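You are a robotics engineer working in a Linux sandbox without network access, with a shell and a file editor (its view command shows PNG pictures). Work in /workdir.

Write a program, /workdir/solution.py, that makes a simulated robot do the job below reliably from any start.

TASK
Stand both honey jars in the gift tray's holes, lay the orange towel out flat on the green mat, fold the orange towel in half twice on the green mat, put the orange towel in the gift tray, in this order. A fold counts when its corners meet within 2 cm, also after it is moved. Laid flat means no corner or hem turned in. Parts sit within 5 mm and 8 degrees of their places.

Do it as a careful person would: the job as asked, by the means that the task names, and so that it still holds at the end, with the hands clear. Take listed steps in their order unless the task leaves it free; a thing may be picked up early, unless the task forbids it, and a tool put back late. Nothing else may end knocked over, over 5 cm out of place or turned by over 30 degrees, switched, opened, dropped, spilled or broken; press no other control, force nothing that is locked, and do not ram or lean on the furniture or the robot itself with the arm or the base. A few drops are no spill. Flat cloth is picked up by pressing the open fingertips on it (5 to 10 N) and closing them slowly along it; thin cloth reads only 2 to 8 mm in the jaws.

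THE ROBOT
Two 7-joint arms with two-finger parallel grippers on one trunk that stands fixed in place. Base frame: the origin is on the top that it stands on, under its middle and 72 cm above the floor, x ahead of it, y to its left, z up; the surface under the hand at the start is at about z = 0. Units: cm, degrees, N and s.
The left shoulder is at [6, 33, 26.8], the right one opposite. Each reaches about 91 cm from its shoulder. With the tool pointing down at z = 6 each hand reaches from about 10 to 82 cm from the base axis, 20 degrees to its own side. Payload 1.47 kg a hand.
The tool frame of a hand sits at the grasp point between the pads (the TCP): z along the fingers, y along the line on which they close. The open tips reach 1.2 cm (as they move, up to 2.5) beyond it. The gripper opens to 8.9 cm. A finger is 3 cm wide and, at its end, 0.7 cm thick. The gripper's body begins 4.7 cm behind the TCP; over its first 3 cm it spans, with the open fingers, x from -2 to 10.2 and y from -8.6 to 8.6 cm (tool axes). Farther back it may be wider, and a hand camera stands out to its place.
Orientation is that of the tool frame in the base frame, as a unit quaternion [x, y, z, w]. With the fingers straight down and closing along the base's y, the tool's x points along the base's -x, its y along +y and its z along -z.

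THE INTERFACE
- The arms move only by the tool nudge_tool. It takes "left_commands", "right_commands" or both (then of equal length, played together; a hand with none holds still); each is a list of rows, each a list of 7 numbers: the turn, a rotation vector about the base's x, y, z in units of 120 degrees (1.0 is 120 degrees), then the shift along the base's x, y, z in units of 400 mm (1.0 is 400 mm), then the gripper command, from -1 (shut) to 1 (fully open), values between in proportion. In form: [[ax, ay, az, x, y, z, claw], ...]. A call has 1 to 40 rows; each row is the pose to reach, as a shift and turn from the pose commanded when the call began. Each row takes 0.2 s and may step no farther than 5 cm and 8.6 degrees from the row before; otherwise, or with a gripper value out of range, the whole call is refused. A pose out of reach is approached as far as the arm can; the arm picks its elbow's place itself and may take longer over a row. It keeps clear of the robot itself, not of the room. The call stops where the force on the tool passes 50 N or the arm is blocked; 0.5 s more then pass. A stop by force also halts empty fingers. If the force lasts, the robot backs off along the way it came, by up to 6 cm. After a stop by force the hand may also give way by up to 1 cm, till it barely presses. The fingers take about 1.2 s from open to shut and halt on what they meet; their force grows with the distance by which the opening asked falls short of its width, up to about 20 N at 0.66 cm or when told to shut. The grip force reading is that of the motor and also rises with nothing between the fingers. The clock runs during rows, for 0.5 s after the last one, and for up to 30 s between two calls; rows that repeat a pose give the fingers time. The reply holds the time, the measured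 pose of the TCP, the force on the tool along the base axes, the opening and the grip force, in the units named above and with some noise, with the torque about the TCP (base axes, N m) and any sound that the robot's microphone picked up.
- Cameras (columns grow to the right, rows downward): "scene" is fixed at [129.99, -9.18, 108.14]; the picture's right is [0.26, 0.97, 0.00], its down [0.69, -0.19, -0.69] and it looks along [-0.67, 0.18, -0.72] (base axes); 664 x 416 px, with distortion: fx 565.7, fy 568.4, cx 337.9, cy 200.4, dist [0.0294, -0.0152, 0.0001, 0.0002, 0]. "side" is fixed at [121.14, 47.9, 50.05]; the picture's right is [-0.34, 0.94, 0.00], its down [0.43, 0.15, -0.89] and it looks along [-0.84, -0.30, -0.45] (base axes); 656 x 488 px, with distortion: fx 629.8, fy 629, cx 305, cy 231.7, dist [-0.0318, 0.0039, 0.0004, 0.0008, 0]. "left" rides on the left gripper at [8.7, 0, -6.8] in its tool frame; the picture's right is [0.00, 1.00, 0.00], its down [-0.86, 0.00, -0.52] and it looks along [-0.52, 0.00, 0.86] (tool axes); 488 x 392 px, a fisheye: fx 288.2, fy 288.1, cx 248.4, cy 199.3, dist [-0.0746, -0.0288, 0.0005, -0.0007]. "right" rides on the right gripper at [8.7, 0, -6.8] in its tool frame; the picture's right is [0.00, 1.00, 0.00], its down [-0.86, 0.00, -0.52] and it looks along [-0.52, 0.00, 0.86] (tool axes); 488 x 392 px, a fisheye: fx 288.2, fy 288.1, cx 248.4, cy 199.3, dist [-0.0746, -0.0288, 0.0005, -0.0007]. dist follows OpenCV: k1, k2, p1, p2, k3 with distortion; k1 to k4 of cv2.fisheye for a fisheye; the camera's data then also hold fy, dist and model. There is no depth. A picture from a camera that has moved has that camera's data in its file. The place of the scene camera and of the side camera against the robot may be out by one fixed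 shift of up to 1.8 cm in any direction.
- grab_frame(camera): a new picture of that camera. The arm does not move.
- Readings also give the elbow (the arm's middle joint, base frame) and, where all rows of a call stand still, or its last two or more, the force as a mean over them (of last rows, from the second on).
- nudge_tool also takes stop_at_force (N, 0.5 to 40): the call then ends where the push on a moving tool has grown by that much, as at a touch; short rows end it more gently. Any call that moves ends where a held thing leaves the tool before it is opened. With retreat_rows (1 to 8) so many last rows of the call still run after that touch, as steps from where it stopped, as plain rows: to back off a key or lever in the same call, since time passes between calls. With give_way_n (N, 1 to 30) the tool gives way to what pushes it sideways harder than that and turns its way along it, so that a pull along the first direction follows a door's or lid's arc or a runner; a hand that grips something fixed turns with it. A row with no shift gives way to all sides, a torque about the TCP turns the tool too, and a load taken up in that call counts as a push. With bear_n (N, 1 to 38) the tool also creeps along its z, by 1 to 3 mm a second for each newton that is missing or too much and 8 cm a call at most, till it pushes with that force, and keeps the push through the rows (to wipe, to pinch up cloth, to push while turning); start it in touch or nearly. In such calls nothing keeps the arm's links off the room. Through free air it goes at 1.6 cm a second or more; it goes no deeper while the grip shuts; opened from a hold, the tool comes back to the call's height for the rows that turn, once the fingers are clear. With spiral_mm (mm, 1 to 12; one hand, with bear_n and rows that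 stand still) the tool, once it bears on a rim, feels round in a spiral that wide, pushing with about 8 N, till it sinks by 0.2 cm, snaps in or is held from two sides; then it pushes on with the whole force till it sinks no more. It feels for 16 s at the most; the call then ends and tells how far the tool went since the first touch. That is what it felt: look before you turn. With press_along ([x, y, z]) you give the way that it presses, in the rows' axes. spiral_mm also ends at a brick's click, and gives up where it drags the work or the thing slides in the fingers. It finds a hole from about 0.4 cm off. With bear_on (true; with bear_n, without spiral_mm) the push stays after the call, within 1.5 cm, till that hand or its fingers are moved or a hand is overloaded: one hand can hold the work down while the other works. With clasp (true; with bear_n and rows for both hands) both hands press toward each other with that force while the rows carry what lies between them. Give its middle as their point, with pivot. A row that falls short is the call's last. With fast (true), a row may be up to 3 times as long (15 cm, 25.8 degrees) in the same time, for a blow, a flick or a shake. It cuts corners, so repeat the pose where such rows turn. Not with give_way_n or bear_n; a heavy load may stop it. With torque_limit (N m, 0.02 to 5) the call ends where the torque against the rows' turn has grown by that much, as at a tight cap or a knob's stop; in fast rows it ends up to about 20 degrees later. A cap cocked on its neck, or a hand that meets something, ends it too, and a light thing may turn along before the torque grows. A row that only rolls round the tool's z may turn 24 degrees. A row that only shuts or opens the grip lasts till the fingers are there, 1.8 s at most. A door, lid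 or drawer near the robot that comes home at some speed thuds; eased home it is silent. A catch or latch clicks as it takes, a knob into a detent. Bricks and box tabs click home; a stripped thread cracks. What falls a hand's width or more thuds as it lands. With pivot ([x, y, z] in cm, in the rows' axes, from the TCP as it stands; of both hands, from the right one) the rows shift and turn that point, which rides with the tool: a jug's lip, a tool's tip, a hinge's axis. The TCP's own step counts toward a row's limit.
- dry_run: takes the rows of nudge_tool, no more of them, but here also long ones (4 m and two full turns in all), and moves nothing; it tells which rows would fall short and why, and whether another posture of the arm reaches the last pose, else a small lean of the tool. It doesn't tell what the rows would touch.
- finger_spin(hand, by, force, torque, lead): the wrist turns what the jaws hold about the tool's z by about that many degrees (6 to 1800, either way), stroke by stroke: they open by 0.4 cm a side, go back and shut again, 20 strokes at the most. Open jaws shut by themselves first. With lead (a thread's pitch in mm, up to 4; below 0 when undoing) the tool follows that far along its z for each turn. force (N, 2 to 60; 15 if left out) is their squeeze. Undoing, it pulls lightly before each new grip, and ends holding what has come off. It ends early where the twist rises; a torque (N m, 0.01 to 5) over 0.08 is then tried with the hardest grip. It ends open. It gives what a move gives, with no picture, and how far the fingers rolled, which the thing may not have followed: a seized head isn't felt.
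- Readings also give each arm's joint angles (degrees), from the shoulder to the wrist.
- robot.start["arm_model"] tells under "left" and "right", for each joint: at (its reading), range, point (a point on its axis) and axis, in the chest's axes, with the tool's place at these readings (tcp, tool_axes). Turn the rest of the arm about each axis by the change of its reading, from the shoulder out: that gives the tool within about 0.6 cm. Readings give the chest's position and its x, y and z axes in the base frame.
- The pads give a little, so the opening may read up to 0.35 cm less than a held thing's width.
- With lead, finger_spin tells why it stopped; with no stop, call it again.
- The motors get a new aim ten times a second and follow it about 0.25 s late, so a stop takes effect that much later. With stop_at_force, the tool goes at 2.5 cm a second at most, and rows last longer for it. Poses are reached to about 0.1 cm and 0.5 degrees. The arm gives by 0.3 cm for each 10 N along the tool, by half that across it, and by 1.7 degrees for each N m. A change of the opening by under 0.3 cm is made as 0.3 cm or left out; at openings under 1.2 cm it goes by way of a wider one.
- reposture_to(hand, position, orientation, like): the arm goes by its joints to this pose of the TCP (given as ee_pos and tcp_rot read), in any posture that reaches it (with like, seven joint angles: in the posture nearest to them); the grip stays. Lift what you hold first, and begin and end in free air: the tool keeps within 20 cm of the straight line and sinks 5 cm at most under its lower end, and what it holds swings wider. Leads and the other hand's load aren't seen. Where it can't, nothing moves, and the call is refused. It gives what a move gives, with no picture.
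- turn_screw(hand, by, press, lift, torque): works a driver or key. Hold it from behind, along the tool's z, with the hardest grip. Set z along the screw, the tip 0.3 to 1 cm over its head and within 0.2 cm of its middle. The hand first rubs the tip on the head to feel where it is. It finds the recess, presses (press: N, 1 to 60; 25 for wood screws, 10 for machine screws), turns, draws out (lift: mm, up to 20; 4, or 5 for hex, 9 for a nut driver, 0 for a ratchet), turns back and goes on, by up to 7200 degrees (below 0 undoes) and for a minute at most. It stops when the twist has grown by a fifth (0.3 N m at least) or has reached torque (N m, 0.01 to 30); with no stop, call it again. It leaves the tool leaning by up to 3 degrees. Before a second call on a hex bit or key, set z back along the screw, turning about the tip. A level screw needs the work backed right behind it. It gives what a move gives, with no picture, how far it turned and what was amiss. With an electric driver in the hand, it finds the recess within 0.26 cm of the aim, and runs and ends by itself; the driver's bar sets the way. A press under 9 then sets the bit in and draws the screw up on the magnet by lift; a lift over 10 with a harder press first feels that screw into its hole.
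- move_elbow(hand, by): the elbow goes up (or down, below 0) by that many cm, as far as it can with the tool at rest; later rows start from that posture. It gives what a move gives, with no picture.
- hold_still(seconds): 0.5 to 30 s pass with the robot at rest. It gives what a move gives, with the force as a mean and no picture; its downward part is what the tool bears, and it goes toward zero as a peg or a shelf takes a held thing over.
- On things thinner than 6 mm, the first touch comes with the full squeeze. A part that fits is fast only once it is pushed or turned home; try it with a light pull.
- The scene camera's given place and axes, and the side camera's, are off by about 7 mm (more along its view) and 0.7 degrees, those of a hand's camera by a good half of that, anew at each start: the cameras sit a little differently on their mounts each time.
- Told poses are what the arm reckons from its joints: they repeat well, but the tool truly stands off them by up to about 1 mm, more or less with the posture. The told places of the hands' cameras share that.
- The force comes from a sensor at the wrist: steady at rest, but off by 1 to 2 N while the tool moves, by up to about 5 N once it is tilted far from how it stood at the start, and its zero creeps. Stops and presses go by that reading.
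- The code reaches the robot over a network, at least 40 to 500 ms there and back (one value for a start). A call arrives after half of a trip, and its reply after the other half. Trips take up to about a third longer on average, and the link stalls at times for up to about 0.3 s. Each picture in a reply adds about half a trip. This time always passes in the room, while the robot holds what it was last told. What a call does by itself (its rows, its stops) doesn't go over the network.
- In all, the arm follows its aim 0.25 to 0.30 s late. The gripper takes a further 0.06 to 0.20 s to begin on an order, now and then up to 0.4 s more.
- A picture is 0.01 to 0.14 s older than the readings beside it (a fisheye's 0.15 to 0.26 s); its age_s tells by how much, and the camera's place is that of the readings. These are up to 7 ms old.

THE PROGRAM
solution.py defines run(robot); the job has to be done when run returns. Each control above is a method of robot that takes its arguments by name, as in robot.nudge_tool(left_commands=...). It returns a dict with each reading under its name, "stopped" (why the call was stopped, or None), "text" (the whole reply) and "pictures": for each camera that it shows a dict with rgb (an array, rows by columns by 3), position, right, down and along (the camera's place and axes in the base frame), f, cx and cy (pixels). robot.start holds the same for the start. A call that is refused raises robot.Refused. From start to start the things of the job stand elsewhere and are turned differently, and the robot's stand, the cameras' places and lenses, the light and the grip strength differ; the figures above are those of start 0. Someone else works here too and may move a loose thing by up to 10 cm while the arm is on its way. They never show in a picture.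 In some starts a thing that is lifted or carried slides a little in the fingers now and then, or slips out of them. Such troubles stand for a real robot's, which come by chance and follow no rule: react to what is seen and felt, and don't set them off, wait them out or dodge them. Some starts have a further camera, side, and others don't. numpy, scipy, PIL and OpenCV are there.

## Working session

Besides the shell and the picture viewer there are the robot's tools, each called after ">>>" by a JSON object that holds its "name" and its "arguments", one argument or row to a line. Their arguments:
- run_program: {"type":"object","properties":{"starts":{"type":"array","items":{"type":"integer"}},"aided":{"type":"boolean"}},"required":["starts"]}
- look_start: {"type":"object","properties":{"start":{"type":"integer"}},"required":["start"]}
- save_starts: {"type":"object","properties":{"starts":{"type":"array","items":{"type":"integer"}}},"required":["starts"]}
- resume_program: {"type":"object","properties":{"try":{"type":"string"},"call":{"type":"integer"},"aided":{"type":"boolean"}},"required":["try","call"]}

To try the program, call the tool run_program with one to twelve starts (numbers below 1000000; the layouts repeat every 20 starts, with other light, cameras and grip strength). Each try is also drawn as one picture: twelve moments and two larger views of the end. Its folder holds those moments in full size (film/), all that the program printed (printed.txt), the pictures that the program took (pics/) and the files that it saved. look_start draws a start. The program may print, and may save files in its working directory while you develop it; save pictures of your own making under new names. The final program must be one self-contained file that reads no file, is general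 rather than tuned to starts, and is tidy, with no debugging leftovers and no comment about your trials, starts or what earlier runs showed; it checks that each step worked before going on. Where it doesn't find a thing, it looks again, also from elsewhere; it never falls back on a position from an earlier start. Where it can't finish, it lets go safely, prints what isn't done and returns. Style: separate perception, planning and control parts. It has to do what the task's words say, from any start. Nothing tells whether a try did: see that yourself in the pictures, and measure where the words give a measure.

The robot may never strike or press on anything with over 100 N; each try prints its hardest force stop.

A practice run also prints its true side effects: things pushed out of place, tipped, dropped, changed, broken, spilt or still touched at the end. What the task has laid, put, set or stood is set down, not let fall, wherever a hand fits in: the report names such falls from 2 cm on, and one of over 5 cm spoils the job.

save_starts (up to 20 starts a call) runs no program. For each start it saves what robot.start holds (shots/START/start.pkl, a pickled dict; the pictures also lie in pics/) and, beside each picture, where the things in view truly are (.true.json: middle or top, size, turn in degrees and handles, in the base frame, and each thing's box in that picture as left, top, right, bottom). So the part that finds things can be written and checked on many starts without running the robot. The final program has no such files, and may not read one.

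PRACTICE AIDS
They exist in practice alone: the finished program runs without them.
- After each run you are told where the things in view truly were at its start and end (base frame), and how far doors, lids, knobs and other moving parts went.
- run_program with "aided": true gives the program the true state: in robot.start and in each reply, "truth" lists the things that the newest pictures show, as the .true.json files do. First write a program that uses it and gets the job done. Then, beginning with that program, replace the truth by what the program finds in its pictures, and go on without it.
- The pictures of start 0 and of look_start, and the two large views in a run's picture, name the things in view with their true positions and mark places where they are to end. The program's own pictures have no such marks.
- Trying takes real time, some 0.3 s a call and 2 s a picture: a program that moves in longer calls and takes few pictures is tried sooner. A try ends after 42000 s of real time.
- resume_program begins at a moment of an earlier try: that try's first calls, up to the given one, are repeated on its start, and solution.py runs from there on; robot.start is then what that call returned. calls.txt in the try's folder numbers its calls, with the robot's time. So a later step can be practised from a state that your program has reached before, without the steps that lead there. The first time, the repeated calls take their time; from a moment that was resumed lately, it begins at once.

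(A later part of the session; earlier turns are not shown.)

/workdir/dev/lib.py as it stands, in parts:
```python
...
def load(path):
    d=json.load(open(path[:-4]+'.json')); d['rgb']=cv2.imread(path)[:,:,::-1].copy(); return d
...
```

```bash
cd /workdir; python3 dev/dg.py 144; echo; python3 dev/dg.py 145; nproc; free -g
```

```text
241 tr S47 S40 i FOLD FOLD FOLD_TWICE PACK
242 !!take_jar:the jar is not in the fingers@70 E tr S47 S36 FOLD !!lift_middle:the towel does not come up evenly@596 
    tr tr tr tr !!take_long_hem:the hands do not get opposite corners@848 
    S44 S38 i i i !!spread:the towel does not lie flat@1130 
    !!take_long_hem:fell short@1174 
    !!take_long_hem:fell short@1181 
    tr S41 E S37 i i i i !!spread:the towel does not lie flat@1556
244 !!move_jar:(left hand): the held thing left the tool@85 !!move_jar:(left hand): the held thing left the tool@218 E tr S47 S36 i i FOLD FOLD FOLD_TWICE PACK
246 tr S47 S33 !!spread:the towel did not open out@262 
    tr S45 S35 FOLD FOLD FOLD_TWICE PACK
247 tr S47 S40 i FOLD FOLD FOLD_TWICE PACK
248 tr S47 S40 i FOLD FOLD !!fold_twice:the corners of the folds do not meet@629 
    tr tr E E tr !!take_long_hem:the fingers are empty@900 
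    S45 S33 i i FOLD FOLD FOLD_TWICE !!pack:the corners of the folds do not meet@1371 
    tr S47 S38 i FOLD !!lift_middle:the towel does not come up evenly@1739
249 E E tr S47 S37 i FOLD FOLD FOLD_TWICE PACK
250 !!move_jar:(left hand): the held thing left the tool@60 tr S47 S36 i FOLD FOLD FOLD_TWICE PACK
252 !!take_jar:the jar is not in the fingers@58 tr S47 S40 i i FOLD FOLD FOLD_TWICE PACK
253 tr S47 S40 i FOLD !!lift_middle:the towel does not come up evenly@423 
    tr tr S47 E S35 i i FOLD FOLD !!fold_twice:the corners of the folds do not meet@1059 
    tr S47 S24 !!take_long_hem:the hands do not hold a long hem@1230 
    S46 !!stretch:the fingers are empty@1321 
    tr S41 S37 !!spread:the fingers are empty@1448 
    tr S42 S36 i i !!spread:the towel does not lie flat@1719
256 tr S47 S35 FOLD FOLD FOLD_TWICE PACK
257 tr S47 S38 !!spread:the towel did not open out@287 
    tr S42 S30 !!take_long_hem:the hands do not hold a long hem@446 
    S47 S35 i i i !!spread:the towel does not lie flat@692 
    S47 E S35 i i FOLD !!lift_middle:the towel does not come up evenly@1106 
    tr tr S47 S36 !!spread:the towel did not open out@1354 
    tr S40 S36 !!spread:the towel is not where it should be@1500

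260 !!move_jar:(left hand): the held thing left the tool@92 tr S47 S35 [FLAT f0.4 m0.3,0.2,0.3,0.3]@346 E FLIP37(.20/.29) i [FLAT f0.5 m0.1,0.5,0.6,0.4]@499 E E FLIP35(.33/.24) i [FLAT f0.6 m0.5,0.0,0.5,0.5]@669 FOLD FOLD FOLD_TWICE PACK
261 tr !!take_long_hem:(left hand): the held thing left the tool@164 
    tr S47 S35 i i [FLAT f0.4 m0.0,0.2,0.4,0.2]@405 FLIP38(.27/.45) i [NF 31x41 f1.9 m0.2,0.3,0.6,0.4]@522 FLIP39(.24/.15) i [NF 29x43 f2.5 m0.6,0.3,0.3,0.2]@642 FLIP37(.39/.24) i [FLAT f0.4 m0.3,0.1,0.0,0.5]@759 FOLD !!fold:fell short@867
262 tr S47 S40 i [FLAT f0.4 m0.1,0.2,0.5,0.3]@314 FLIP38(.44/.22) i i !!smooth_corners:the towel is out of shape@450 
    !!take_long_hem:the fingers are empty@494 
    tr S44 S35 i i [FLAT f0.4 m0.6,0.3,0.1,0.2]@725 FOLD !!lift_middle:the towel does not come up evenly@848
263 tr S47 S28 !!take_long_hem:the hands do not hold a long hem@277 
    S47 S38 i i [FLAT f0.5 m0.6,0.2,0.3,0.4]@476 FLIP39(.25/.20) i [FLAT f0.3 m0.1,0.5,0.2,0.3]@609 FOLD !!fold:fell short@728
267 tr S47 S40 i i [FLAT f0.5 m0.2,0.3,1.3,0.4]@375 E FLIP34(.36/.17) i i i [NF 31x42 f1.6 m0.2,0.1,2.0,0.0]@588 E FLIP34(.24/.29) i [FLAT f0.6 m0.3,1.5,1.3,0.6]@749 FOLD FOLD FOLD_TWICE PACK
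269 tr S47 !!take_long_hem:the fingers are empty@231 
    S47 S40 i i i [FLAT f0.4 m0.0,0.1,0.4,0.2]@429 !!take_near_hem:(right hand): the held thing left the tool@490 
    S47 S36 i i [NF 31x43 f1.0 m0.5,0.3,0.2,1.0]@704 !!take_near_hem:(right hand): the held thing left the tool@765
271 !!take_jar:the jar is not in the fingers@59 tr S46 S34 i [FLAT f0.5 m0.5,0.2,0.2,0.2]@375 FLIP38(.40/.29) i [FLAT f0.3 m0.1,0.1,0.1,0.3]@498 E FLIP37(.25/.25) [FLAT f0.5 m0.4,0.5,0.4,0.5]@629 FOLD !!lift_middle:the towel does not come up evenly@733
276 tr S47 S38 i i [FLAT f0.7 m0.4,0.2,1.1,0.7]@342 E E !!take_near_hem:(right hand): the held thing left the tool@456 
    S47 S39 i [NF 31x43 f1.4 m0.2,0.4,1.1,1.8]@617 !!take_near_hem:(right hand): the held thing left the tool@676
277 tr E S47 S36 i i [NF 31x43 f2.8 m0.5,0.2,1.2,3.8]@388 E E FLIP29(.24/.48) !!spread:(right hand): the held thing left the tool@521
279 tr S47 S38 i [FLAT f0.5 m0.3,0.2,0.2,0.3]@328 E FLIP37(.29/.24) [FLAT f0.4 m0.1,0.0,0.2,0.4]@459 !!take_near_hem:(left hand): the held thing left the tool@521
2
               total        used        free      shared  buff/cache   available
Mem:               3           0           3           0           0           3
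Swap:              0           0           0
```

```bash
cd /workdir; python3 dev/dg.py 141; echo; python3 dev/dg.py 139; grep -n "stop:" runs/145_start261/log.txt runs/145_start263/log.txt | cut -c1-420; grep -B8 "fold fell short" runs/145_start263/log.txt | cut -c1-260
```

```text
203 tr S47 S40 i i FOLD FOLD FOLD_TWICE PACK
204 tr !!take_long_hem:(left hand): the held thing left the tool@161 
    tr S47 S37 i FOLD !!fold:the towel does not come up evenly@623 
    tr tr S47 S38 i FOLD FOLD FOLD_TWICE !!pack:the corners of the folds do not meet@1248 
    tr S40 E E S34 i FOLD FOLD FOLD_TWICE PACK
206 tr S45 S29 !!take_long_hem:the hands do not hold a long hem@287 
    S47 E E S37 i i i i i !!spread:the towel does not lie flat@589 
    S38 tr !!stretch:the fingers are empty@769 
    tr S39 tr S47 S36 !!spread:the towel did not open out@1031 
    tr tr S38 tr S44 S34 !!spread:the towel did not open out@1338
208 tr S47 S40 i FOLD !!fold:the towel does not come up evenly@568 
    S47 S36 i FOLD FOLD FOLD_TWICE PACK
210 !!take_jar:the fingers met something beside the jar@57 tr S47 S37 i i i !!spread:the towel does not lie flat@453 
    S47 S40 i i FOLD FOLD !!fold_twice:the corners of the folds do not meet@1054 
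    tr tr tr S47 S38 i i FOLD !!fold:the corners of the fold do not meet@1539
212 tr S47 S37 i i FOLD !!fold:the towel does not come up evenly@553 
    tr tr tr tr !!take_long_hem:the hands do not get opposite corners@779 
    S46 S35 i !!spread:the towel does not lie flat@926 
    S47 S40 i i i FOLD !!fold:the towel does not come up evenly@1377
215 tr E !!take_long_hem:the fingers are empty@241 
    E S47 S36 i !!spread:the towel does not lie flat@467 
    S47 S39 i i i FOLD FOLD FOLD_TWICE PACK
218 !!move_jar:(left hand): the held thing left the tool@67 tr S47 S40 i i FOLD FOLD FOLD_TWICE PACK
227 !!take_jar:the jar is not in the fingers@110 tr S44 S35 i i FOLD !!fold:the towel does not come up evenly@773 
    tr tr S47 S38 !!spread:the towel does not lie flat@1068 
    S42 S38 !!spread:the towel does not lie flat@1247 
    tr S42 S38 i i !!spread:the towel does not lie flat@1533
229 tr S39 tr S39 S36 !!spread:the towel does not lie flat@369 
    S45 S35 i FOLD FOLD FOLD_TWICE PACK
236 E E E 
    S45 S42 !!take_long_hem:the hands do not hold a long hem@383 
    tr tr S47 S37 !!spread:the towel does not lie flat@622 
    S46 S36 i FOLD FOLD FOLD_TWICE PACK
237 tr S45 S35 !!spread:the towel does not lie flat@349 
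    tr S45 !!take_long_hem:the fingers are empty@545 
    tr S41 !!take_long_hem:the fingers are empty@676 
    tr S42 E S34 i i !!spread:the towel does not lie flat@985 
    S47 S39 i !!spread:the towel does not lie flat@1193 
    S47 S35 i i !!spread:the towel does not lie flat@1477

200 !!move_jar:the jar is not where it was@64 tr S44 S36 FOLD FOLD FOLD_TWICE PACK
201 E tr S47 S40 FOLD FOLD FOLD_TWICE PACK
202 !!take_jar:the jar is not in the fingers@98 tr S47 !!stretch:the fingers are empty@331 
    tr S39 tr S45 S36 FOLD FOLD FOLD_TWICE PACK
205 tr !!take_long_hem:the fingers are empty@168 
    S41 S35 FOLD FOLD FOLD_TWICE PACK
207 tr S47 S37 !!spread:the towel does not lie flat@366 
    S44 S35 FOLD FOLD FOLD_TWICE PACK
209 !!take_jar:the jar is not in the fingers@64 tr S47 S36 FOLD FOLD FOLD_TWICE !!pack:the corners of the folds do not meet@772 
    !!trail:the towel is not where it should be@889 
    tr tr tr S46 S38 !!spread:the towel does not lie flat@1275 
    S37 tr S42 S33 !!spread:the towel does not lie flat@1603 
    E E S45 S36 FOLD FOLD FOLD_TWICE PACK
211 !!move_jar:(left hand): the held thing left the tool@96 !!move_jar:(left hand): the held thing left the tool@232 !!move_jar:(left hand): the held thing left the tool@298 tr S47 S40 FOLD FOLD FOLD_TWICE PACK
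213 tr S47 S40 FOLD FOLD FOLD_TWICE !!pack:the corners of the folds do not meet@622 
    tr S47 E E S35 !!spread:the towel does not lie flat@943 
    S47 S38 FOLD !!fold:the towel does not come up evenly@1355 
    S47 !!take_long_hem:the fingers are empty@1461 
    tr tr S46 E S39 FOLD FOLD !!fold_twice:the corners of the folds do not meet@2047
214 tr S47 S40 FOLD FOLD FOLD_TWICE PACK
216 tr S47 S36 !!spread:the towel does not lie flat@308 
    S47 S39 !!spread:the towel does not lie flat@507 
    S45 S41 !!spread:the towel is not where it should be@649 
    tr S39 tr S43 S37 !!spread:the towel does not lie flat@954 
    S47 S42 !!take_long_hem:the hands do not hold a long hem@1088 
    S43 S28 !!take_long_hem:the hands do not hold a long hem@1188 
    tr tr E E E 
    E E S46 S38 !!spread:the towel does not lie flat@1594 
    S47 S35 !!spread:the towel does not lie flat@1802 
    E E S46 S26 !!take_long_hem:the hands do not hold a long hem@1989 
    S41 S35 !!spread:the towel is not where it should be@2093
217 E tr S46 S36 FOLD FOLD FOLD_TWICE PACK
219 tr S47 S33 FOLD FOLD FOLD_TWICE PACK
runs/145_start261/log.txt:24: 164.9       stop: stopped in row 19 (left hand): the held thing left the tool; the commanded pose is now the measured one l[34.4,-1.1,55.2] w0.00 r[31.0,-51.1,28.0] w8.88 goal [ 36.  37.  29. 180.   0.   0.   0.] [  5 -20  31  87  16  86  40]
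runs/145_start261/log.txt:134: 867.2       stop: fell short l[41.6,9.1,6.6] w0.36 r[42.1,-9.2,7.1] w0.39 goal [38.7  9.1  3.4 90.  35.   0.   0. ] [38.7 -9.1  3.4 90.  35.   0.   0. ] [  29    4    8  148 -103   24   44] [ 130 -116  -92  157 -146  116  176]
runs/145_start261/log.txt:136: 870.5      stop: fell short l[40.1,9.5,16.4] w0.36 r[41.5,-9.1,16.3] w0.39 goal [32.7 11.7  8.5 89.9  0.   0.   0. ] [33.3 -6.7  8.5 90.2  0.   0.   0. ] [ 35 -17   4 154 -50  25  -8] [ 143 -116  -67  153 -127  130  175]
runs/145_start263/log.txt:106: 728.6       stop: fell short l[40.5,9.0,4.6] w0.39 r[42.3,-9.2,5.7] w0.45 goal [38.8  9.   3.4 90.  35.   0.   0. ] [38.8 -9.   3.4 90.  35.   0.   0. ] [  37    7    1  148 -102   22   44] [ 129 -116  -94  156 -146  115  176]
runs/145_start263/log.txt:108: 732.2      stop: fell short l[39.0,8.6,16.4] w0.39 r[41.6,-9.4,16.2] w0.45 goal [32.1  6.7  8.5 89.9  0.   0.   0. ] [ 33.9 -11.5   8.5  90.3   0.    0.    0. ] [ 44 -17  -2 153 -47  28 -10] [ 143 -115  -66  152 -124  129  176]
 684.0   unbend_corners  l[52.9,14.1,8.2] w4.79 r[52.8,-14.0,8.3] w4.79 C[[54.8,-16.1,0.1],[54.8,15.7,0.2],[54.7,15.9,0.2],[54.8,-15.7,1.2]] o0.51 top1.2 d[31.8,0.2,31.6,1.2,32.0,31.4] m[44.4,-0.1]
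 688.4    rectangle R([44.1 -0. ] 1.0 [21.4 31.6] -1.1)
 697.8     offset 0.02 tips 34.99 -0.10 1.00
 697.8     offset -0.04 tips 53.15 0.18 0.92
 700.0     exact -0.02 0.02 aim -0.02 0.04 C[[54.8,-16.1,0.1],[54.8,15.7,0.2],[54.7,15.9,0.2],[54.8,-15.7,1.2]] o0.51 top1.2 d[31.8,0.2,31.6,1.2,32.0,31.4] m[44.4,-0.1]
 714.0     gather  l[35.0,-0.3,4.1] w0.59 r[53.2,0.2,4.1] w0.45 C[[55.6,-12.6,0.1],[55.9,12.4,0.2],[55.8,12.6,0.2],[55.4,-12.2,1.0]] o0.42 top3.9 d[25.0,0.2,24.8,1.0,25.2,24.6] m[45.0,0.1]
 715.6    lift_middle  l[35.3,-0.6,7.7] w0.59 r[53.2,0.5,7.7] w0.45 C[[56.3,-10.8,0.1],[56.1,11.1,0.2],[56.0,11.3,0.3],[56.1,-10.4,1.0]] o0.37 top7.4 d[21.9,0.2,21.7,1.0,22.1,21.5] m[45.3,0.1]
 728.6       stop: fell short l[40.5,9.0,4.6] w0.39 r[42.3,-9.2,5.7] w0.45 goal [38.8  9.   3.4 90.  35.   0.   0. ] [38.8 -9.   3.4 90.  35.   0.   0. ] [  37    7    1  148 -102   22   44] [ 129 -116  -94  156 -146  115  176]
 728.6   !! fold fell short l[40.5,9.0,4.6] w0.39 r[42.3,-9.2,5.7] w0.45 C[[56.3,-11.0,0.6],[55.0,-11.8,0.5],[55.0,-12.2,0.7],[55.1,-11.4,0.2]] o0.24 top5.4 d[1.5,0.4,0.9,1.3,1.8,0.5] m[48.3,-1.1]
```

```bash
cd /workdir; for s in 269 276 279; do echo == $s; grep -B9 "!! take_near_hem" runs/145_start$s/log.txt | cut -c1-330; done
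```

```text
== 269
 429.6    rectangle R([33.8 13.1] 2.2 [31.2 43.2] -1.1)
 429.6    flaw 0.36
 429.6   smooth_corners R([33.8 13.1] 2.2 [31.2 43.2] -1.1) True l[27.1,14.8,37.4] w8.87 r[31.0,-51.1,28.0] w8.87 C[[48.9,35.0,0.4],[17.6,33.8,0.1],[18.7,-9.1,0.4],[49.6,-7.8,0.1]] o0.98 top1.3 d[31.3,42.9,30.9,42.8,53.4,52.5] m[33.7,13.2]
 443.5    stroke  l[46.7,26.9,8.5] w0.00 r[46.7,-5.0,8.4] w0.00 C[[55.7,34.5,0.4],[24.4,31.8,0.1],[27.4,-10.9,0.4],[56.5,-8.3,-2.8]] o0.97 top1.2 d[31.4,42.8,29.4,42.9,53.5,51.4] m[41.4,12.0]
 446.9    tip [24.5 31.7] [ 0.8 -0.6] l[24.0,24.0,27.4] w8.87 r[46.7,-5.0,8.4] w0.00 C[[55.7,34.5,0.4],[24.4,31.8,0.1],[27.4,-10.9,0.4],[56.5,-8.3,-2.8]] o0.97 top1.2 d[31.4,42.8,29.4,42.9,53.5,51.4] m[41.4,12.0]
 465.5    gather  l[26.5,30.2,4.4] w0.29 r[46.7,-5.0,8.4] w0.00 C[[54.2,35.9,0.4],[25.9,30.3,1.2],[27.3,-10.4,0.4],[56.6,-6.9,-2.6]] o0.97 top3.2 d[28.9,40.7,29.7,43.0,53.5,48.4] m[40.6,13.0]
 468.9    tip [ 27.5 -10.2] [0.5 0.8] l[26.5,30.2,4.5] w0.29 r[24.1,-0.1,27.4] w8.87 C[[54.2,35.9,0.4],[25.9,30.2,1.3],[27.3,-10.4,0.4],[56.6,-6.9,-2.6]] o0.97 top3.3 d[28.9,40.6,29.7,43.0,53.5,48.3] m[40.6,13.0]
 487.9    gather  l[26.5,30.2,4.5] w0.29 r[28.9,-8.1,4.5] w0.23 C[[53.9,34.7,0.4],[25.9,30.2,1.3],[26.6,-8.1,1.6],[56.5,-8.0,-0.2]] o0.96 top3.3 d[28.4,38.3,30.0,42.8,50.8,49.0] m[39.7,12.2]
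 490.7       stop: stopped in row 11 (right hand): the held thing left the tool; the commanded pose is now the measured one l[28.0,31.0,36.4] w0.23 r[28.0,-7.0,36.5] w0.00 goal [ 28.   30.9  36.5 180.    0.    0.    0. ] [ 28.   -6.9  36.5 180.    0.    0.    0. ] [  4 -49   1 133   0  96   5] [ 23 -28  20 119   9  88  40]
 490.7   !! take_near_hem stopped in row 11 (right hand): the held thing left the tool; the commanded pose is now the measured one l[28.0,31.0,36.4] w0.23 r[28.0,-7.0,36.5] w0.00 C[[28.7,40.2,7.5],[27.8,31.6,33.0],[28.1,22.6,0.7],[21.2,20.8,0.1]] o0.16 top35.0 d[26.9,33.5,7.2,22.1,18.9,35.3] m[25.4,32.3]
--
 700.2    stroke  l[20.3,36.2,8.7] w4.09 r[31.0,-51.1,28.0] w8.87 C[[49.0,37.0,0.9],[17.9,35.8,0.1],[18.3,-5.9,0.1],[48.9,-6.3,0.1]] o0.98 top0.9 d[31.1,41.7,30.6,43.3,52.8,52.3] m[33.6,15.4]
 704.6    rectangle R([33.7 15.5] 0.2 [31.2 43.3] -0.7)
 704.6   smooth_corners R([33.7 15.5] 0.2 [31.2 43.3] -0.7) False l[26.8,15.4,37.4] w8.87 r[31.1,-51.2,28.0] w8.87 C[[49.0,37.0,0.9],[17.9,35.8,0.1],[18.3,-5.9,0.1],[48.9,-6.3,0.1]] o0.98 top0.9 d[31.1,41.7,30.6,43.3,52.8,52.3] m[33.6,15.4]
 718.3    stroke  l[46.7,27.1,8.6] w0.00 r[46.7,-5.0,8.4] w0.00 C[[57.5,33.6,-0.6],[26.2,32.6,0.1],[27.2,-9.6,0.1],[55.1,-8.6,-2.6]] o0.95 top0.9 d[31.3,42.2,28.0,42.3,52.8,50.4] m[42.1,12.1]
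 721.7    tip [26.3 32.6] [ 0.8 -0.6] l[24.1,24.0,27.3] w8.87 r[46.7,-5.0,8.4] w0.00 C[[57.5,33.6,-0.6],[26.2,32.6,0.1],[27.2,-9.6,0.1],[55.1,-8.6,-2.6]] o0.95 top0.9 d[31.3,42.2,28.0,42.3,52.8,50.4] m[42.1,12.1]
 741.5    gather  l[28.2,31.1,4.4] w0.32 r[46.7,-5.0,8.4] w0.00 C[[56.0,35.2,0.7],[27.7,31.4,1.3],[27.3,-9.3,0.2],[55.3,-7.2,-2.6]] o0.97 top2.9 d[28.6,40.7,28.2,42.5,53.0,47.6] m[41.5,13.1]
 744.9    tip [27.3 -9.3] [0.7 0.8] l[28.3,31.1,4.4] w0.32 r[24.0,-0.0,27.4] w8.87 C[[56.0,35.2,0.7],[27.8,31.4,1.3],[27.3,-9.3,0.2],[55.3,-7.2,-2.6]] o0.97 top2.9 d[28.5,40.7,28.2,42.5,53.0,47.6] m[41.5,13.1]
 763.1    gather  l[28.3,31.1,4.4] w0.32 r[29.0,-7.5,4.4] w0.29 C[[55.8,34.7,0.8],[27.8,31.4,1.3],[27.7,-8.0,1.5],[56.0,-8.0,-1.5]] o0.97 top3.0 d[28.2,39.4,28.5,42.8,51.1,48.5] m[41.0,12.7]
 765.5       stop: stopped in row 9 (right hand): the held thing left the tool; the commanded pose is now the measured one l[28.0,31.1,29.3] w0.32 r[28.2,-7.2,29.3] w0.00 goal [ 28.   31.1  36.5 180.    0.    0.    0. ] [ 28.   -7.1  36.5 180.    0.    0.    0. ] [  2 -53   2 147   2  86  14] [ 36 -28  10 132   5  75  54]
 765.5   !! take_near_hem stopped in row 9 (right hand): the held thing left the tool; the commanded pose is now the measured one l[28.0,31.1,29.3] w0.32 r[28.2,-7.2,29.3] w0.00 C[[30.1,39.5,1.1],[27.9,31.8,26.3],[20.6,8.7,0.3],[36.7,4.1,0.1]] o0.44 top27.9 d[26.4,35.5,16.7,36.0,32.2,39.1] m[28.4,23.5]
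== 276
 384.1    tip [ 20.2 -16.4] [0.7 0.7] l[22.6,20.1,4.5] w0.32 r[24.0,-12.0,27.4] w8.87 C[[46.6,22.8,-5.2],[22.4,20.0,1.7],[20.1,-20.4,0.1],[46.3,-20.2,-5.8]] o0.83 top3.3 d[25.3,40.5,26.9,43.0,51.0,47.4] m[34.8,1.3]
 404.8    !! gather the fingers are empty l[22.6,20.1,4.5] w0.32 r[21.9,-14.6,4.6] w0.00 C[[46.6,22.8,-5.2],[22.5,20.0,1.7],[20.1,-19.6,0.1],[46.3,-20.2,-5.8]] o0.83 top3.3 d[25.2,39.7,26.9,43.0,50.3,47.3] m[34.8,1.4]
 408.4    let_go  l[22.6,20.1,4.5] w0.32 r[21.8,-14.6,9.1] w4.00 C[[46.6,22.8,-5.2],[22.5,20.0,1.7],[20.2,-20.0,0.1],[46.3,-20.2,-5.8]] o0.83 top3.3 d[25.2,40.1,26.8,43.0,50.6,47.3] m[34.8,1.4]
 411.8    tip [ 20.5 -16.4] [0.7 0.8] l[22.6,20.1,4.5] w0.32 r[24.2,-12.0,27.4] w8.87 C[[46.6,22.8,-5.2],[22.5,20.0,1.7],[20.2,-20.0,0.1],[46.3,-20.2,-5.8]] o0.83 top3.3 d[25.2,40.1,26.8,43.0,50.6,47.3] m[34.8,1.4]
 428.0    !! gather the fingers are empty l[22.6,20.1,4.5] w0.32 r[22.7,-14.0,4.7] w0.00 C[[46.6,22.8,-5.2],[22.5,20.0,1.7],[20.1,-19.6,0.1],[46.3,-20.2,-5.8]] o0.83 top3.3 d[25.2,39.7,26.9,43.0,50.3,47.3] m[34.8,1.4]
 431.8    let_go  l[22.6,20.1,4.5] w0.32 r[22.6,-14.1,9.1] w4.00 C[[46.6,22.8,-5.2],[22.5,20.0,1.7],[20.1,-19.9,0.1],[46.3,-20.2,-5.8]] o0.83 top3.3 d[25.2,40.0,26.9,43.0,50.5,47.3] m[34.8,1.4]
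 435.3    tip [ 20.3 -16.4] [0.7 0.7] l[22.6,20.1,4.5] w0.32 r[24.1,-11.9,27.4] w8.87 C[[46.6,22.8,-5.2],[22.5,20.0,1.7],[20.1,-19.9,0.1],[46.3,-20.2,-5.8]] o0.83 top3.3 d[25.2,40.0,26.9,43.0,50.5,47.3] m[34.8,1.4]
 454.9    gather  l[22.6,20.1,4.5] w0.32 r[23.0,-13.4,4.7] w0.17 C[[46.7,22.8,-5.2],[22.5,20.0,1.7],[19.9,-18.1,0.1],[46.6,-20.3,-5.6]] o0.83 top3.3 d[25.3,38.2,27.4,43.1,49.2,47.5] m[34.9,1.4]
 456.8       stop: stopped in row 7 (right hand): the held thing left the tool; the commanded pose is now the measured one l[25.9,18.0,23.5] w0.35 r[26.0,-15.3,23.6] w0.03 goal [ 28.   16.4  36.5 180.    0.    0.    0. ] [ 28.  -16.4  36.5 180.    0.    0.    0. ] [ 13 -49  17 153  16  76  38] [ 28 -44  11 152   9  71  50]
 456.8   !! take_near_hem stopped in row 7 (right hand): the held thing left the tool; the commanded pose is now the measured one l[25.9,18.0,23.5] w0.35 r[26.0,-15.3,23.6] w0.03 C[[39.8,27.5,0.1],[26.0,18.0,20.8],[16.5,-13.0,0.5],[46.9,-13.3,-2.2]] o0.73 top22.6 d[26.6,38.3,30.5,41.5,46.7,44.1] m[32.9,6.5]
--
 617.0    rectangle R([27.1 14.4] -6.1 [31.1 43. ] 1.5)
 617.0    flaw 1.40
 617.0   smooth_corners R([27.1 14.4] -6.1 [31.1 43. ] 1.5) False l[20.2,14.5,37.4] w8.84 r[31.0,-51.2,28.0] w8.87 C[[44.5,34.0,0.1],[14.0,35.7,0.1],[10.1,-5.4,0.1],[40.9,-8.7,0.1]] o0.98 top1.2 d[30.5,41.3,31.0,42.9,52.3,51.9] m[27.2,14.3]
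 633.5    stroke  l[40.0,15.0,8.4] w0.00 r[40.0,-17.0,8.4] w0.00 C[[45.9,21.0,-6.4],[21.4,21.2,0.1],[20.3,-20.6,0.1],[45.1,-21.5,-6.0]] o0.81 top1.1 d[25.3,41.8,25.6,42.5,49.3,49.2] m[35.3,0.3]
 636.0    tip [21.4 21.2] [ 0.7 -0.7] l[24.1,12.1,27.5] w8.84 r[40.0,-17.0,8.4] w0.00 C[[45.8,21.0,-6.4],[21.4,21.2,0.1],[20.3,-20.6,0.1],[44.9,-21.5,-6.0]] o0.81 top1.1 d[25.3,41.8,25.4,42.5,49.2,49.1] m[35.3,0.3]
 652.1    gather  l[23.2,19.6,4.3] w0.23 r[40.0,-17.0,8.4] w0.00 C[[46.3,22.7,-5.2],[22.8,20.0,1.2],[20.4,-20.1,0.1],[44.7,-20.0,-6.0]] o0.82 top3.6 d[24.5,40.2,25.1,42.7,50.3,46.2] m[34.9,1.5]
 654.5    tip [ 20.2 -16.4] [0.7 0.7] l[23.2,19.6,4.4] w0.23 r[24.1,-12.0,27.4] w8.84 C[[46.2,22.7,-5.2],[22.8,19.9,1.2],[20.4,-20.1,0.1],[44.9,-20.0,-6.0]] o0.82 top3.6 d[24.4,40.1,25.2,42.7,50.3,46.2] m[34.9,1.5]
 674.9    gather  l[23.2,19.6,4.4] w0.23 r[21.9,-14.7,4.5] w0.20 C[[46.2,22.7,-5.2],[22.8,19.9,1.2],[19.9,-18.3,0.9],[44.9,-20.0,-6.0]] o0.81 top3.6 d[24.4,38.3,26.0,42.7,49.1,46.2] m[34.9,1.6]
 676.7       stop: stopped in row 6 (right hand): the held thing left the tool; the commanded pose is now the measured one l[25.6,18.3,20.6] w0.23 r[25.0,-15.8,20.7] w0.00 goal [ 28.   17.   36.5 180.    0.    0.    0. ] [ 28.  -17.   36.5 180.    0.    0.    0. ] [ 30 -48   6 159   5  68  56] [ 40 -45   2 157   2  67  63]
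 676.7   !! take_near_hem stopped in row 6 (right hand): the held thing left the tool; the commanded pose is now the measured one l[25.6,18.3,20.6] w0.23 r[25.0,-15.8,20.7] w0.00 C[[43.0,27.6,0.1],[25.4,18.8,17.5],[18.4,-14.6,0.1],[45.4,-14.4,-4.5]] o0.73 top19.8 d[26.3,38.3,27.4,42.3,48.8,44.6] m[33.8,5.5]
== 279
 459.4    rectangle R([34.6 14.6] -0.2 [31.7 43.4] 0.9)
 459.4    flaw 0.40
 459.4   smooth_corners R([34.6 14.6] -0.2 [31.7 43.4] 0.9) True l[26.6,14.5,37.4] w8.89 r[31.0,-51.2,28.0] w8.84 C[[18.5,35.9,0.1],[49.2,35.3,1.9],[50.1,-6.8,1.1],[19.0,-6.6,1.1]] o1.00 top1.9 d[30.8,42.1,31.1,42.5,53.1,51.7] m[34.6,14.6]
 473.3    stroke  l[46.7,27.0,8.4] w0.00 r[46.7,-5.1,8.4] w0.00 C[[27.0,33.7,0.1],[57.2,32.7,-1.9],[57.5,-9.3,-1.8],[27.0,-9.5,1.1]] o0.95 top1.1 d[30.3,42.0,30.6,43.2,52.8,52.0] m[42.4,12.0]
 476.8    tip [27.  33.7] [ 0.7 -0.7] l[24.0,24.0,27.3] w8.84 r[46.8,-5.0,8.4] w0.00 C[[27.0,33.7,0.1],[57.2,32.7,-1.9],[57.5,-9.3,-1.8],[27.0,-9.5,1.1]] o0.95 top1.1 d[30.3,42.0,30.6,43.2,52.8,52.0] m[42.4,12.0]
 496.9    gather  l[28.8,32.0,4.5] w0.20 r[46.8,-5.1,8.4] w0.00 C[[28.4,32.3,1.9],[57.5,33.1,-0.8],[57.3,-9.0,-1.7],[26.9,-9.1,1.1]] o0.95 top2.6 d[29.2,42.1,30.5,41.4,50.5,52.2] m[42.3,12.3]
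 500.3    tip [26.7 -8.9] [0.7 0.7] l[28.8,32.0,4.5] w0.20 r[24.0,-0.0,27.5] w8.89 C[[28.4,32.3,1.9],[57.5,33.1,-0.8],[57.3,-9.0,-1.7],[26.9,-9.1,1.1]] o0.95 top2.6 d[29.2,42.1,30.5,41.4,50.5,52.2] m[42.3,12.3]
 519.2    gather  l[28.8,32.0,4.5] w0.20 r[28.5,-7.3,4.4] w0.24 C[[28.5,32.1,1.9],[57.3,32.3,0.3],[56.7,-10.1,0.9],[27.4,-8.4,1.2]] o0.97 top3.0 d[28.8,42.4,29.4,40.5,50.8,50.5] m[41.5,11.5]
 521.7       stop: stopped in row 9 (left hand): the held thing left the tool; the commanded pose is now the measured one l[28.1,31.6,30.1] w0.00 r[28.1,-7.5,30.1] w0.24 goal [ 28.   31.4  36.5 180.    0.    0.    0. ] [ 28.   -7.4  36.5 180.    0.    0.    0. ] [  6 -53  -1 146  -1  87  14] [ 34 -28  12 131   6  77  53]
 521.7   !! take_near_hem stopped in row 9 (left hand): the held thing left the tool; the commanded pose is now the measured one l[28.1,31.6,30.1] w0.00 r[28.1,-7.5,30.1] w0.24 C[[19.1,12.1,0.1],[34.3,13.5,2.5],[32.6,-20.0,4.6],[27.9,-9.3,27.0]] o0.33 top28.4 d[15.5,33.6,25.3,35.5,35.1,34.1] m[28.5,-2.5]
```

```bash
cd /workdir; awk '$1>388' runs/145_start277/log.txt | cut -c1-300; for s in 271 261; do grep -B2 " take_near_hem" runs/145_start$s/log.txt | cut -c1-230; done
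```

```text
 411.0    stroke  l[40.2,15.0,8.5] w0.00 r[40.2,-17.0,8.5] w0.00 C[[44.8,22.0,-6.0],[25.0,18.7,0.2],[20.8,-21.3,0.1],[45.7,-21.2,-6.3]] o0.80 top1.3 d[21.0,40.2,25.7,43.2,49.9,45.4] m[35.4,0.3]
 413.6    tip [20.6 16.9] [ 0.9 -0.4] l[24.1,12.1,27.4] w8.88 r[40.2,-17.0,8.4] w0.00 C[[44.8,22.0,-6.0],[25.0,18.7,0.2],[20.8,-21.3,0.1],[45.7,-21.2,-6.3]] o0.80 top1.3 d[21.0,40.2,25.7,43.2,49.9,45.4] m[35.5,0.3]
 434.9    gather  l[22.9,16.1,4.4] w0.28 r[40.2,-17.0,8.4] w0.00 C[[45.2,23.4,-4.5],[25.0,19.3,0.1],[20.7,-20.8,0.1],[45.8,-19.9,-6.2]] o0.81 top3.2 d[21.1,40.3,25.9,43.3,50.7,44.8] m[35.0,1.2]
 437.5    tip [ 20.5 -16.4] [0.7 0.7] l[22.9,16.1,4.5] w0.28 r[24.1,-12.0,27.4] w8.83 C[[45.1,23.4,-4.5],[25.0,19.3,0.1],[20.7,-20.8,0.1],[45.9,-19.9,-6.2]] o0.82 top3.2 d[21.0,40.3,26.0,43.3,50.7,44.9] m[35.0,1.2]
 458.8    !! gather the fingers are empty l[22.9,16.1,4.5] w0.28 r[22.2,-14.5,4.7] w0.00 C[[45.2,23.4,-4.5],[25.0,19.3,0.1],[20.6,-20.0,0.1],[45.8,-19.8,-6.1]] o0.81 top3.2 d[21.1,39.5,26.0,43.2,50.1,44.7] m[35.0,1.3]
 463.1    let_go  l[22.9,16.1,4.5] w0.28 r[22.2,-14.6,9.2] w4.00 C[[45.2,23.4,-4.5],[25.0,19.3,0.1],[20.6,-20.0,0.1],[45.8,-19.8,-6.1]] o0.81 top3.2 d[21.1,39.5,26.0,43.2,50.1,44.7] m[35.0,1.3]
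 466.8    tip [ 20.9 -16.4] [0.7 0.7] l[22.9,16.1,4.5] w0.28 r[24.1,-12.1,27.4] w8.88 C[[45.2,23.4,-4.5],[25.0,19.3,0.1],[20.6,-20.0,0.1],[45.8,-19.8,-6.1]] o0.81 top3.2 d[21.1,39.5,26.0,43.2,50.1,44.7] m[35.0,1.3]
 482.8        stop: stopped in row 1 (right hand): the force on the tool passed its limit at 60 N (the readings are from after the l[22.9,16.1,4.5] w0.28 r[23.0,-14.1,2.7] w0.28 goal [ 23.1 -14.    2.9 138.3   4.1   4.6   0. ] [ 37 -16  17 177  18  14  78]
 484.3    !! gather the fingers are empty l[22.9,16.1,4.5] w0.28 r[23.0,-14.1,4.7] w0.00 C[[45.2,23.4,-4.5],[25.0,19.3,0.1],[20.6,-20.4,0.1],[45.8,-19.8,-6.1]] o0.81 top3.2 d[21.1,39.9,26.0,43.2,50.4,44.7] m[34.9,1.3]
 489.4    let_go  l[22.9,16.1,4.5] w0.28 r[23.0,-14.1,9.2] w4.00 C[[45.2,23.4,-4.5],[25.0,19.3,0.1],[20.6,-20.4,0.1],[45.8,-19.8,-6.1]] o0.81 top3.2 d[21.1,39.9,26.0,43.2,50.4,44.7] m[34.9,1.3]
 493.1    tip [ 20.5 -16.4] [0.7 0.7] l[22.9,16.1,4.5] w0.28 r[24.1,-11.9,27.4] w8.83 C[[45.2,23.4,-4.5],[25.0,19.3,0.1],[20.6,-20.4,0.1],[45.8,-19.8,-6.1]] o0.81 top3.2 d[21.1,39.9,26.0,43.2,50.4,44.7] m[34.9,1.3]
 514.0    gather  l[22.9,16.0,4.5] w0.28 r[23.3,-13.5,4.7] w0.24 C[[44.9,22.7,-4.4],[25.0,19.4,0.1],[19.8,-17.6,0.1],[46.2,-19.9,-5.1]] o0.80 top3.7 d[20.7,37.4,27.0,42.6,47.7,45.0] m[34.5,1.0]
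 518.8   take_near_hem 29.16 l[27.8,14.2,36.5] w0.24 r[28.0,-14.3,36.6] w0.48 C[[29.7,19.3,5.1],[30.2,14.0,30.1],[21.3,-12.9,30.4],[28.4,-17.7,4.2]] o0.11 top35.8 d[25.6,28.3,27.6,37.0,41.8,41.0] m[27.9,0.2]
 521.1      stop: stopped in row 7 (right hand): the held thing left the tool; the commanded pose is now the measured one l[11.3,15.6,35.1] w0.24 r[11.1,-13.7,34.9] w0.00 goal [ 11.1  15.1  35.1 180.   -2.9  10.2   0. ] [ 11.1 -13.4  35.1 180.   -1.3  -5.2   0. ] [ 19 -59  27 132  17 112  38] [ 44 -
 521.1  !! spread stopped in row 7 (right hand): the held thing left the tool; the commanded pose is now the measured one l[11.3,15.6,35.1] w0.24 r[11.1,-13.7,34.9] w0.00 C[[13.5,20.5,3.8],[13.0,16.0,28.5],[17.7,20.4,0.2],[13.3,0.9,0.1]] o0.14 top33.8 d[25.1,29.0,20.0,19.9,5.5,32.2] m[13.0,16.1]
 526.6    let_go  l[11.3,15.6,35.1] w0.24 r[11.0,-13.7,41.0] w6.03 C[[11.3,17.5,3.3],[12.5,15.5,28.3],[18.6,18.3,0.1],[13.3,0.9,0.1]] o0.14 top33.8 d[25.1,29.0,18.2,17.0,8.0,31.8] m[13.1,14.7]
 530.7    reposture right [ 24 -50 -42 136 -32  86  -4]
 532.4   keep_towel_in  l[11.3,15.6,35.1] w0.24 r[31.0,-51.1,28.0] w8.88 C[[11.3,17.5,3.3],[12.5,15.5,28.3],[18.6,18.3,0.1],[13.3,0.9,0.1]] o0.14 top33.8 d[25.1,29.0,18.2,17.0,8.0,31.8] m[13.1,14.7]
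 543.0   let_go  l[23.1,7.5,10.5] w4.05 r[30.9,-51.2,28.0] w8.88 C[[23.5,10.4,0.1],[25.4,7.7,2.8],[31.3,1.6,0.5],[13.5,0.3,0.2]] o0.19 top5.7 d[4.3,8.8,17.8,14.2,11.8,14.3] m[23.3,7.6]
 545.9   let_go  l[23.2,7.7,16.6] w7.04 r[30.9,-51.2,28.0] w8.88 C[[23.5,10.4,0.1],[25.4,7.7,2.8],[31.3,1.6,0.5],[13.5,0.3,0.2]] o0.19 top5.7 d[4.3,8.8,17.8,14.2,11.8,14.3] m[23.3,7.6]
 550.1  free_hands  l[31.0,51.1,28.0] w8.83 r[31.0,-51.1,28.0] w8.88 C[[23.5,10.4,0.1],[25.4,7.7,2.8],[31.3,1.6,0.5],[13.5,0.3,0.2]] o0.19 top5.7 d[4.3,8.8,17.8,14.2,11.8,14.3] m[23.3,7.6]
 550.1  END l[31.0,51.1,28.0] w8.83 r[31.0,-51.1,28.0] w8.88 C[[23.5,10.4,0.1],[25.4,7.7,2.8],[31.3,1.6,0.5],[13.5,0.3,0.2]] o0.19 top5.7 d[4.3,8.8,17.8,14.2,11.8,14.3] m[23.3,7.6] cpu 6
 412.7    tip [26.4 -8.3] [0.7 0.7] l[28.8,31.4,4.4] w0.29 r[24.0,-0.0,27.4] w8.87 C[[57.0,35.2,0.8],[28.5,31.7,1.4],[26.6,-8.7,0.1],[57.6,-8.3,0.1]] o0.99 top3.5 d[28.7,40.5,31.0,43.5,53.4,49.5] m[41.8,13.2]
 431.4    gather  l[28.8,31.4,4.4] w0.29 r[28.1,-6.6,4.5] w0.21 C[[56.5,34.5,0.8],[28.5,31.7,1.4],[26.4,-6.9,1.6],[56.5,-8.5,0.1]] o0.97 top3.4 d[28.1,38.7,30.2,43.0,51.2,49.0] m[41.0,12.8]
 434.8   take_near_hem 37.57 l[28.0,30.5,36.5] w0.40 r[27.8,-6.5,36.7] w0.29 C[[32.8,34.0,7.0],[28.1,31.1,33.4],[26.0,-7.9,34.0],[26.0,-8.1,4.2]] o0.13 top35.3 d[27.0,39.1,29.8,42.7,50.3,48.9] m[27.5,12.3]
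--
 565.2    tip [26.5 -7.7] [0.7 0.7] l[29.6,31.7,4.2] w0.25 r[24.0,-0.0,27.4] w8.87 C[[29.9,31.6,1.0],[57.0,34.2,1.3],[57.3,-7.8,0.7],[26.7,-7.9,1.1]] o0.96 top2.4 d[27.2,42.0,30.6,39.6,48.0,51.9] m[41.7,13.4]
 583.9    gather  l[29.6,31.6,4.2] w0.25 r[28.3,-6.0,4.4] w0.29 C[[29.9,31.6,1.0],[56.6,33.8,1.3],[56.3,-8.5,0.7],[27.1,-7.2,1.3]] o0.96 top3.1 d[26.8,42.3,29.2,38.9,48.0,50.5] m[41.1,12.9]
 587.3   take_near_hem 37.17 l[28.0,30.2,36.6] w0.25 r[27.8,-6.3,36.7] w0.25 C[[28.5,30.3,33.0],[32.1,33.6,8.1],[31.9,-6.7,6.0],[27.5,-8.2,33.8]] o0.14 top35.4 d[25.4,40.4,28.2,38.5,45.9,49.3] m[27.6,12.5]
 439.4    tip [ 26.4 -11.5] [0.7 0.7] l[28.5,29.0,4.7] w0.15 r[24.1,-2.9,27.4] w8.88 C[[57.7,-11.4,0.1],[26.5,-11.5,0.5],[26.8,29.1,1.8],[56.7,31.6,0.3]] o0.98 top3.4 d[31.2,40.6,30.0,43.0,51.0,52.6] m[41.6,10.1]
 457.9    gather  l[28.5,29.0,4.7] w0.15 r[28.2,-9.7,4.4] w0.36 C[[56.5,-12.2,0.1],[27.7,-10.2,1.4],[26.7,28.9,1.8],[55.8,31.0,0.4]] o0.96 top3.4 d[28.9,39.1,29.2,43.2,50.8,49.9] m[40.6,9.3]
 460.8   take_near_hem 38.37 l[28.0,28.0,36.5] w0.27 r[27.9,-9.7,36.6] w0.45 C[[32.0,-11.2,5.2],[27.5,-10.7,33.2],[26.0,29.1,33.6],[25.9,29.0,4.2]] o0.09 top35.5 d[28.4,39.8,29.4,40.7,49.7,49.2] m[26.0,9.0]
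--
 556.8    tip [ 26.9 -13.7] [0.7 0.7] l[28.9,27.0,4.5] w0.24 r[24.0,-4.1,27.4] w8.88 C[[26.8,-13.9,0.3],[55.3,-13.5,1.5],[57.8,27.7,0.6],[28.6,27.3,1.3]] o0.96 top3.1 d[28.5,41.3,29.2,41.3,51.9,48.8] m[42.0,7.6]
 575.3    gather  l[28.9,27.0,4.5] w0.24 r[28.6,-12.0,4.5] w0.15 C[[27.9,-13.3,1.7],[54.9,-13.7,1.5],[57.5,27.6,0.6],[28.6,27.3,1.2]] o0.93 top3.1 d[27.0,41.4,28.9,40.6,50.5,48.7] m[41.8,7.3]
 578.2   take_near_hem 38.59 l[28.0,27.3,36.5] w0.24 r[28.0,-11.4,36.4] w0.15 C[[27.8,-12.3,33.7],[33.9,-12.9,8.3],[33.6,29.1,7.5],[28.1,27.7,33.3]] o0.23 top35.1 d[26.1,42.0,26.4,40.0,49.3,48.0] m[30.2,8.3]
--
 677.3    tip [25.5 -9.4] [0.7 0.7] l[30.0,29.6,4.4] w0.36 r[24.0,-1.7,27.4] w8.88 C[[56.3,-9.5,0.1],[25.6,-9.6,0.1],[30.9,30.6,1.8],[54.6,33.4,0.7]] o0.88 top3.6 d[30.7,40.6,23.9,42.9,47.5,51.9] m[40.5,11.5]
 691.9    gather  l[30.0,29.6,4.4] w0.36 r[27.3,-7.6,4.5] w0.24 C[[54.8,-10.4,0.1],[26.9,-8.2,1.4],[30.9,30.6,1.8],[54.4,32.5,0.7]] o0.88 top3.6 d[28.0,39.0,23.6,42.9,47.5,49.1] m[39.5,10.7]
 694.8   take_near_hem 37.01 l[28.0,28.7,36.5] w0.39 r[27.9,-7.9,36.6] w0.24 C[[36.9,-8.6,8.9],[28.1,-8.7,33.6],[29.4,28.7,33.9],[33.2,31.1,9.2]] o0.20 top35.7 d[26.2,37.4,25.1,39.9,45.5,47.0] m[29.0,10.9]
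```

```bash
cd /workdir; ls runs/145_start277; grep -n "48[0-4]\.[0-9]" runs/145_start277/calls.txt | cut -c1-400; python3 - <<'E'
import pickle,glob,numpy as np
f=sorted(glob.glob('shots/*/start.pkl'))[0]
s=pickle.load(open(f,'rb'))
m=s['arm_model']['right']
print(m)
E
```

```text
calls.txt
data.jsonl
film
film.png
log.txt
pics
printed.txt
solution.py
168:168 481.7 s nudge_tool
169:169 482.8 s nudge_tool
170:170 484.3 s nudge_tool
{'at': [7.43, 24.16, 30.48, 81.0, -12.27, 78.15, -141.73], 'range': [[-175.0, 175.0], [-116.0, 118.0], [-175.0, 175.0], [-3.0, 181.0], [-175.0, 175.0], [-95.0, 178.0], [-175.0, 175.0]], 'point': [[6.0, -33.0, 0.0], [6.0, -33.0, 0.0], [17.89, -31.45, 26.74], [21.64, -28.28, 24.89], [50.21, -7.87, 25.26], [50.21, -7.87, 25.26], [56.19, -3.17, 15.55]], 'axis': [[0.0, 0.0, 1.0], [-0.1293, 0.9916, 0.0], [0.4058, 0.0529, 0.9124], [-0.5703, 0.7948, 0.2076], [0.7689, 0.6054, -0.2056], [-0.6187, 0.7856, -0.0005], [0.0001, -0.0005, -1.0]], 'slides': [False, False, False, False, False, False, False], 'tcp': [56.19, -3.18, 0.57], 'tool_axes': [[-1.0, 0.0007, -0.0001], [0.0007, 1.0, -0.0005], [0.0001, -0.0005, -1.0]]}
```

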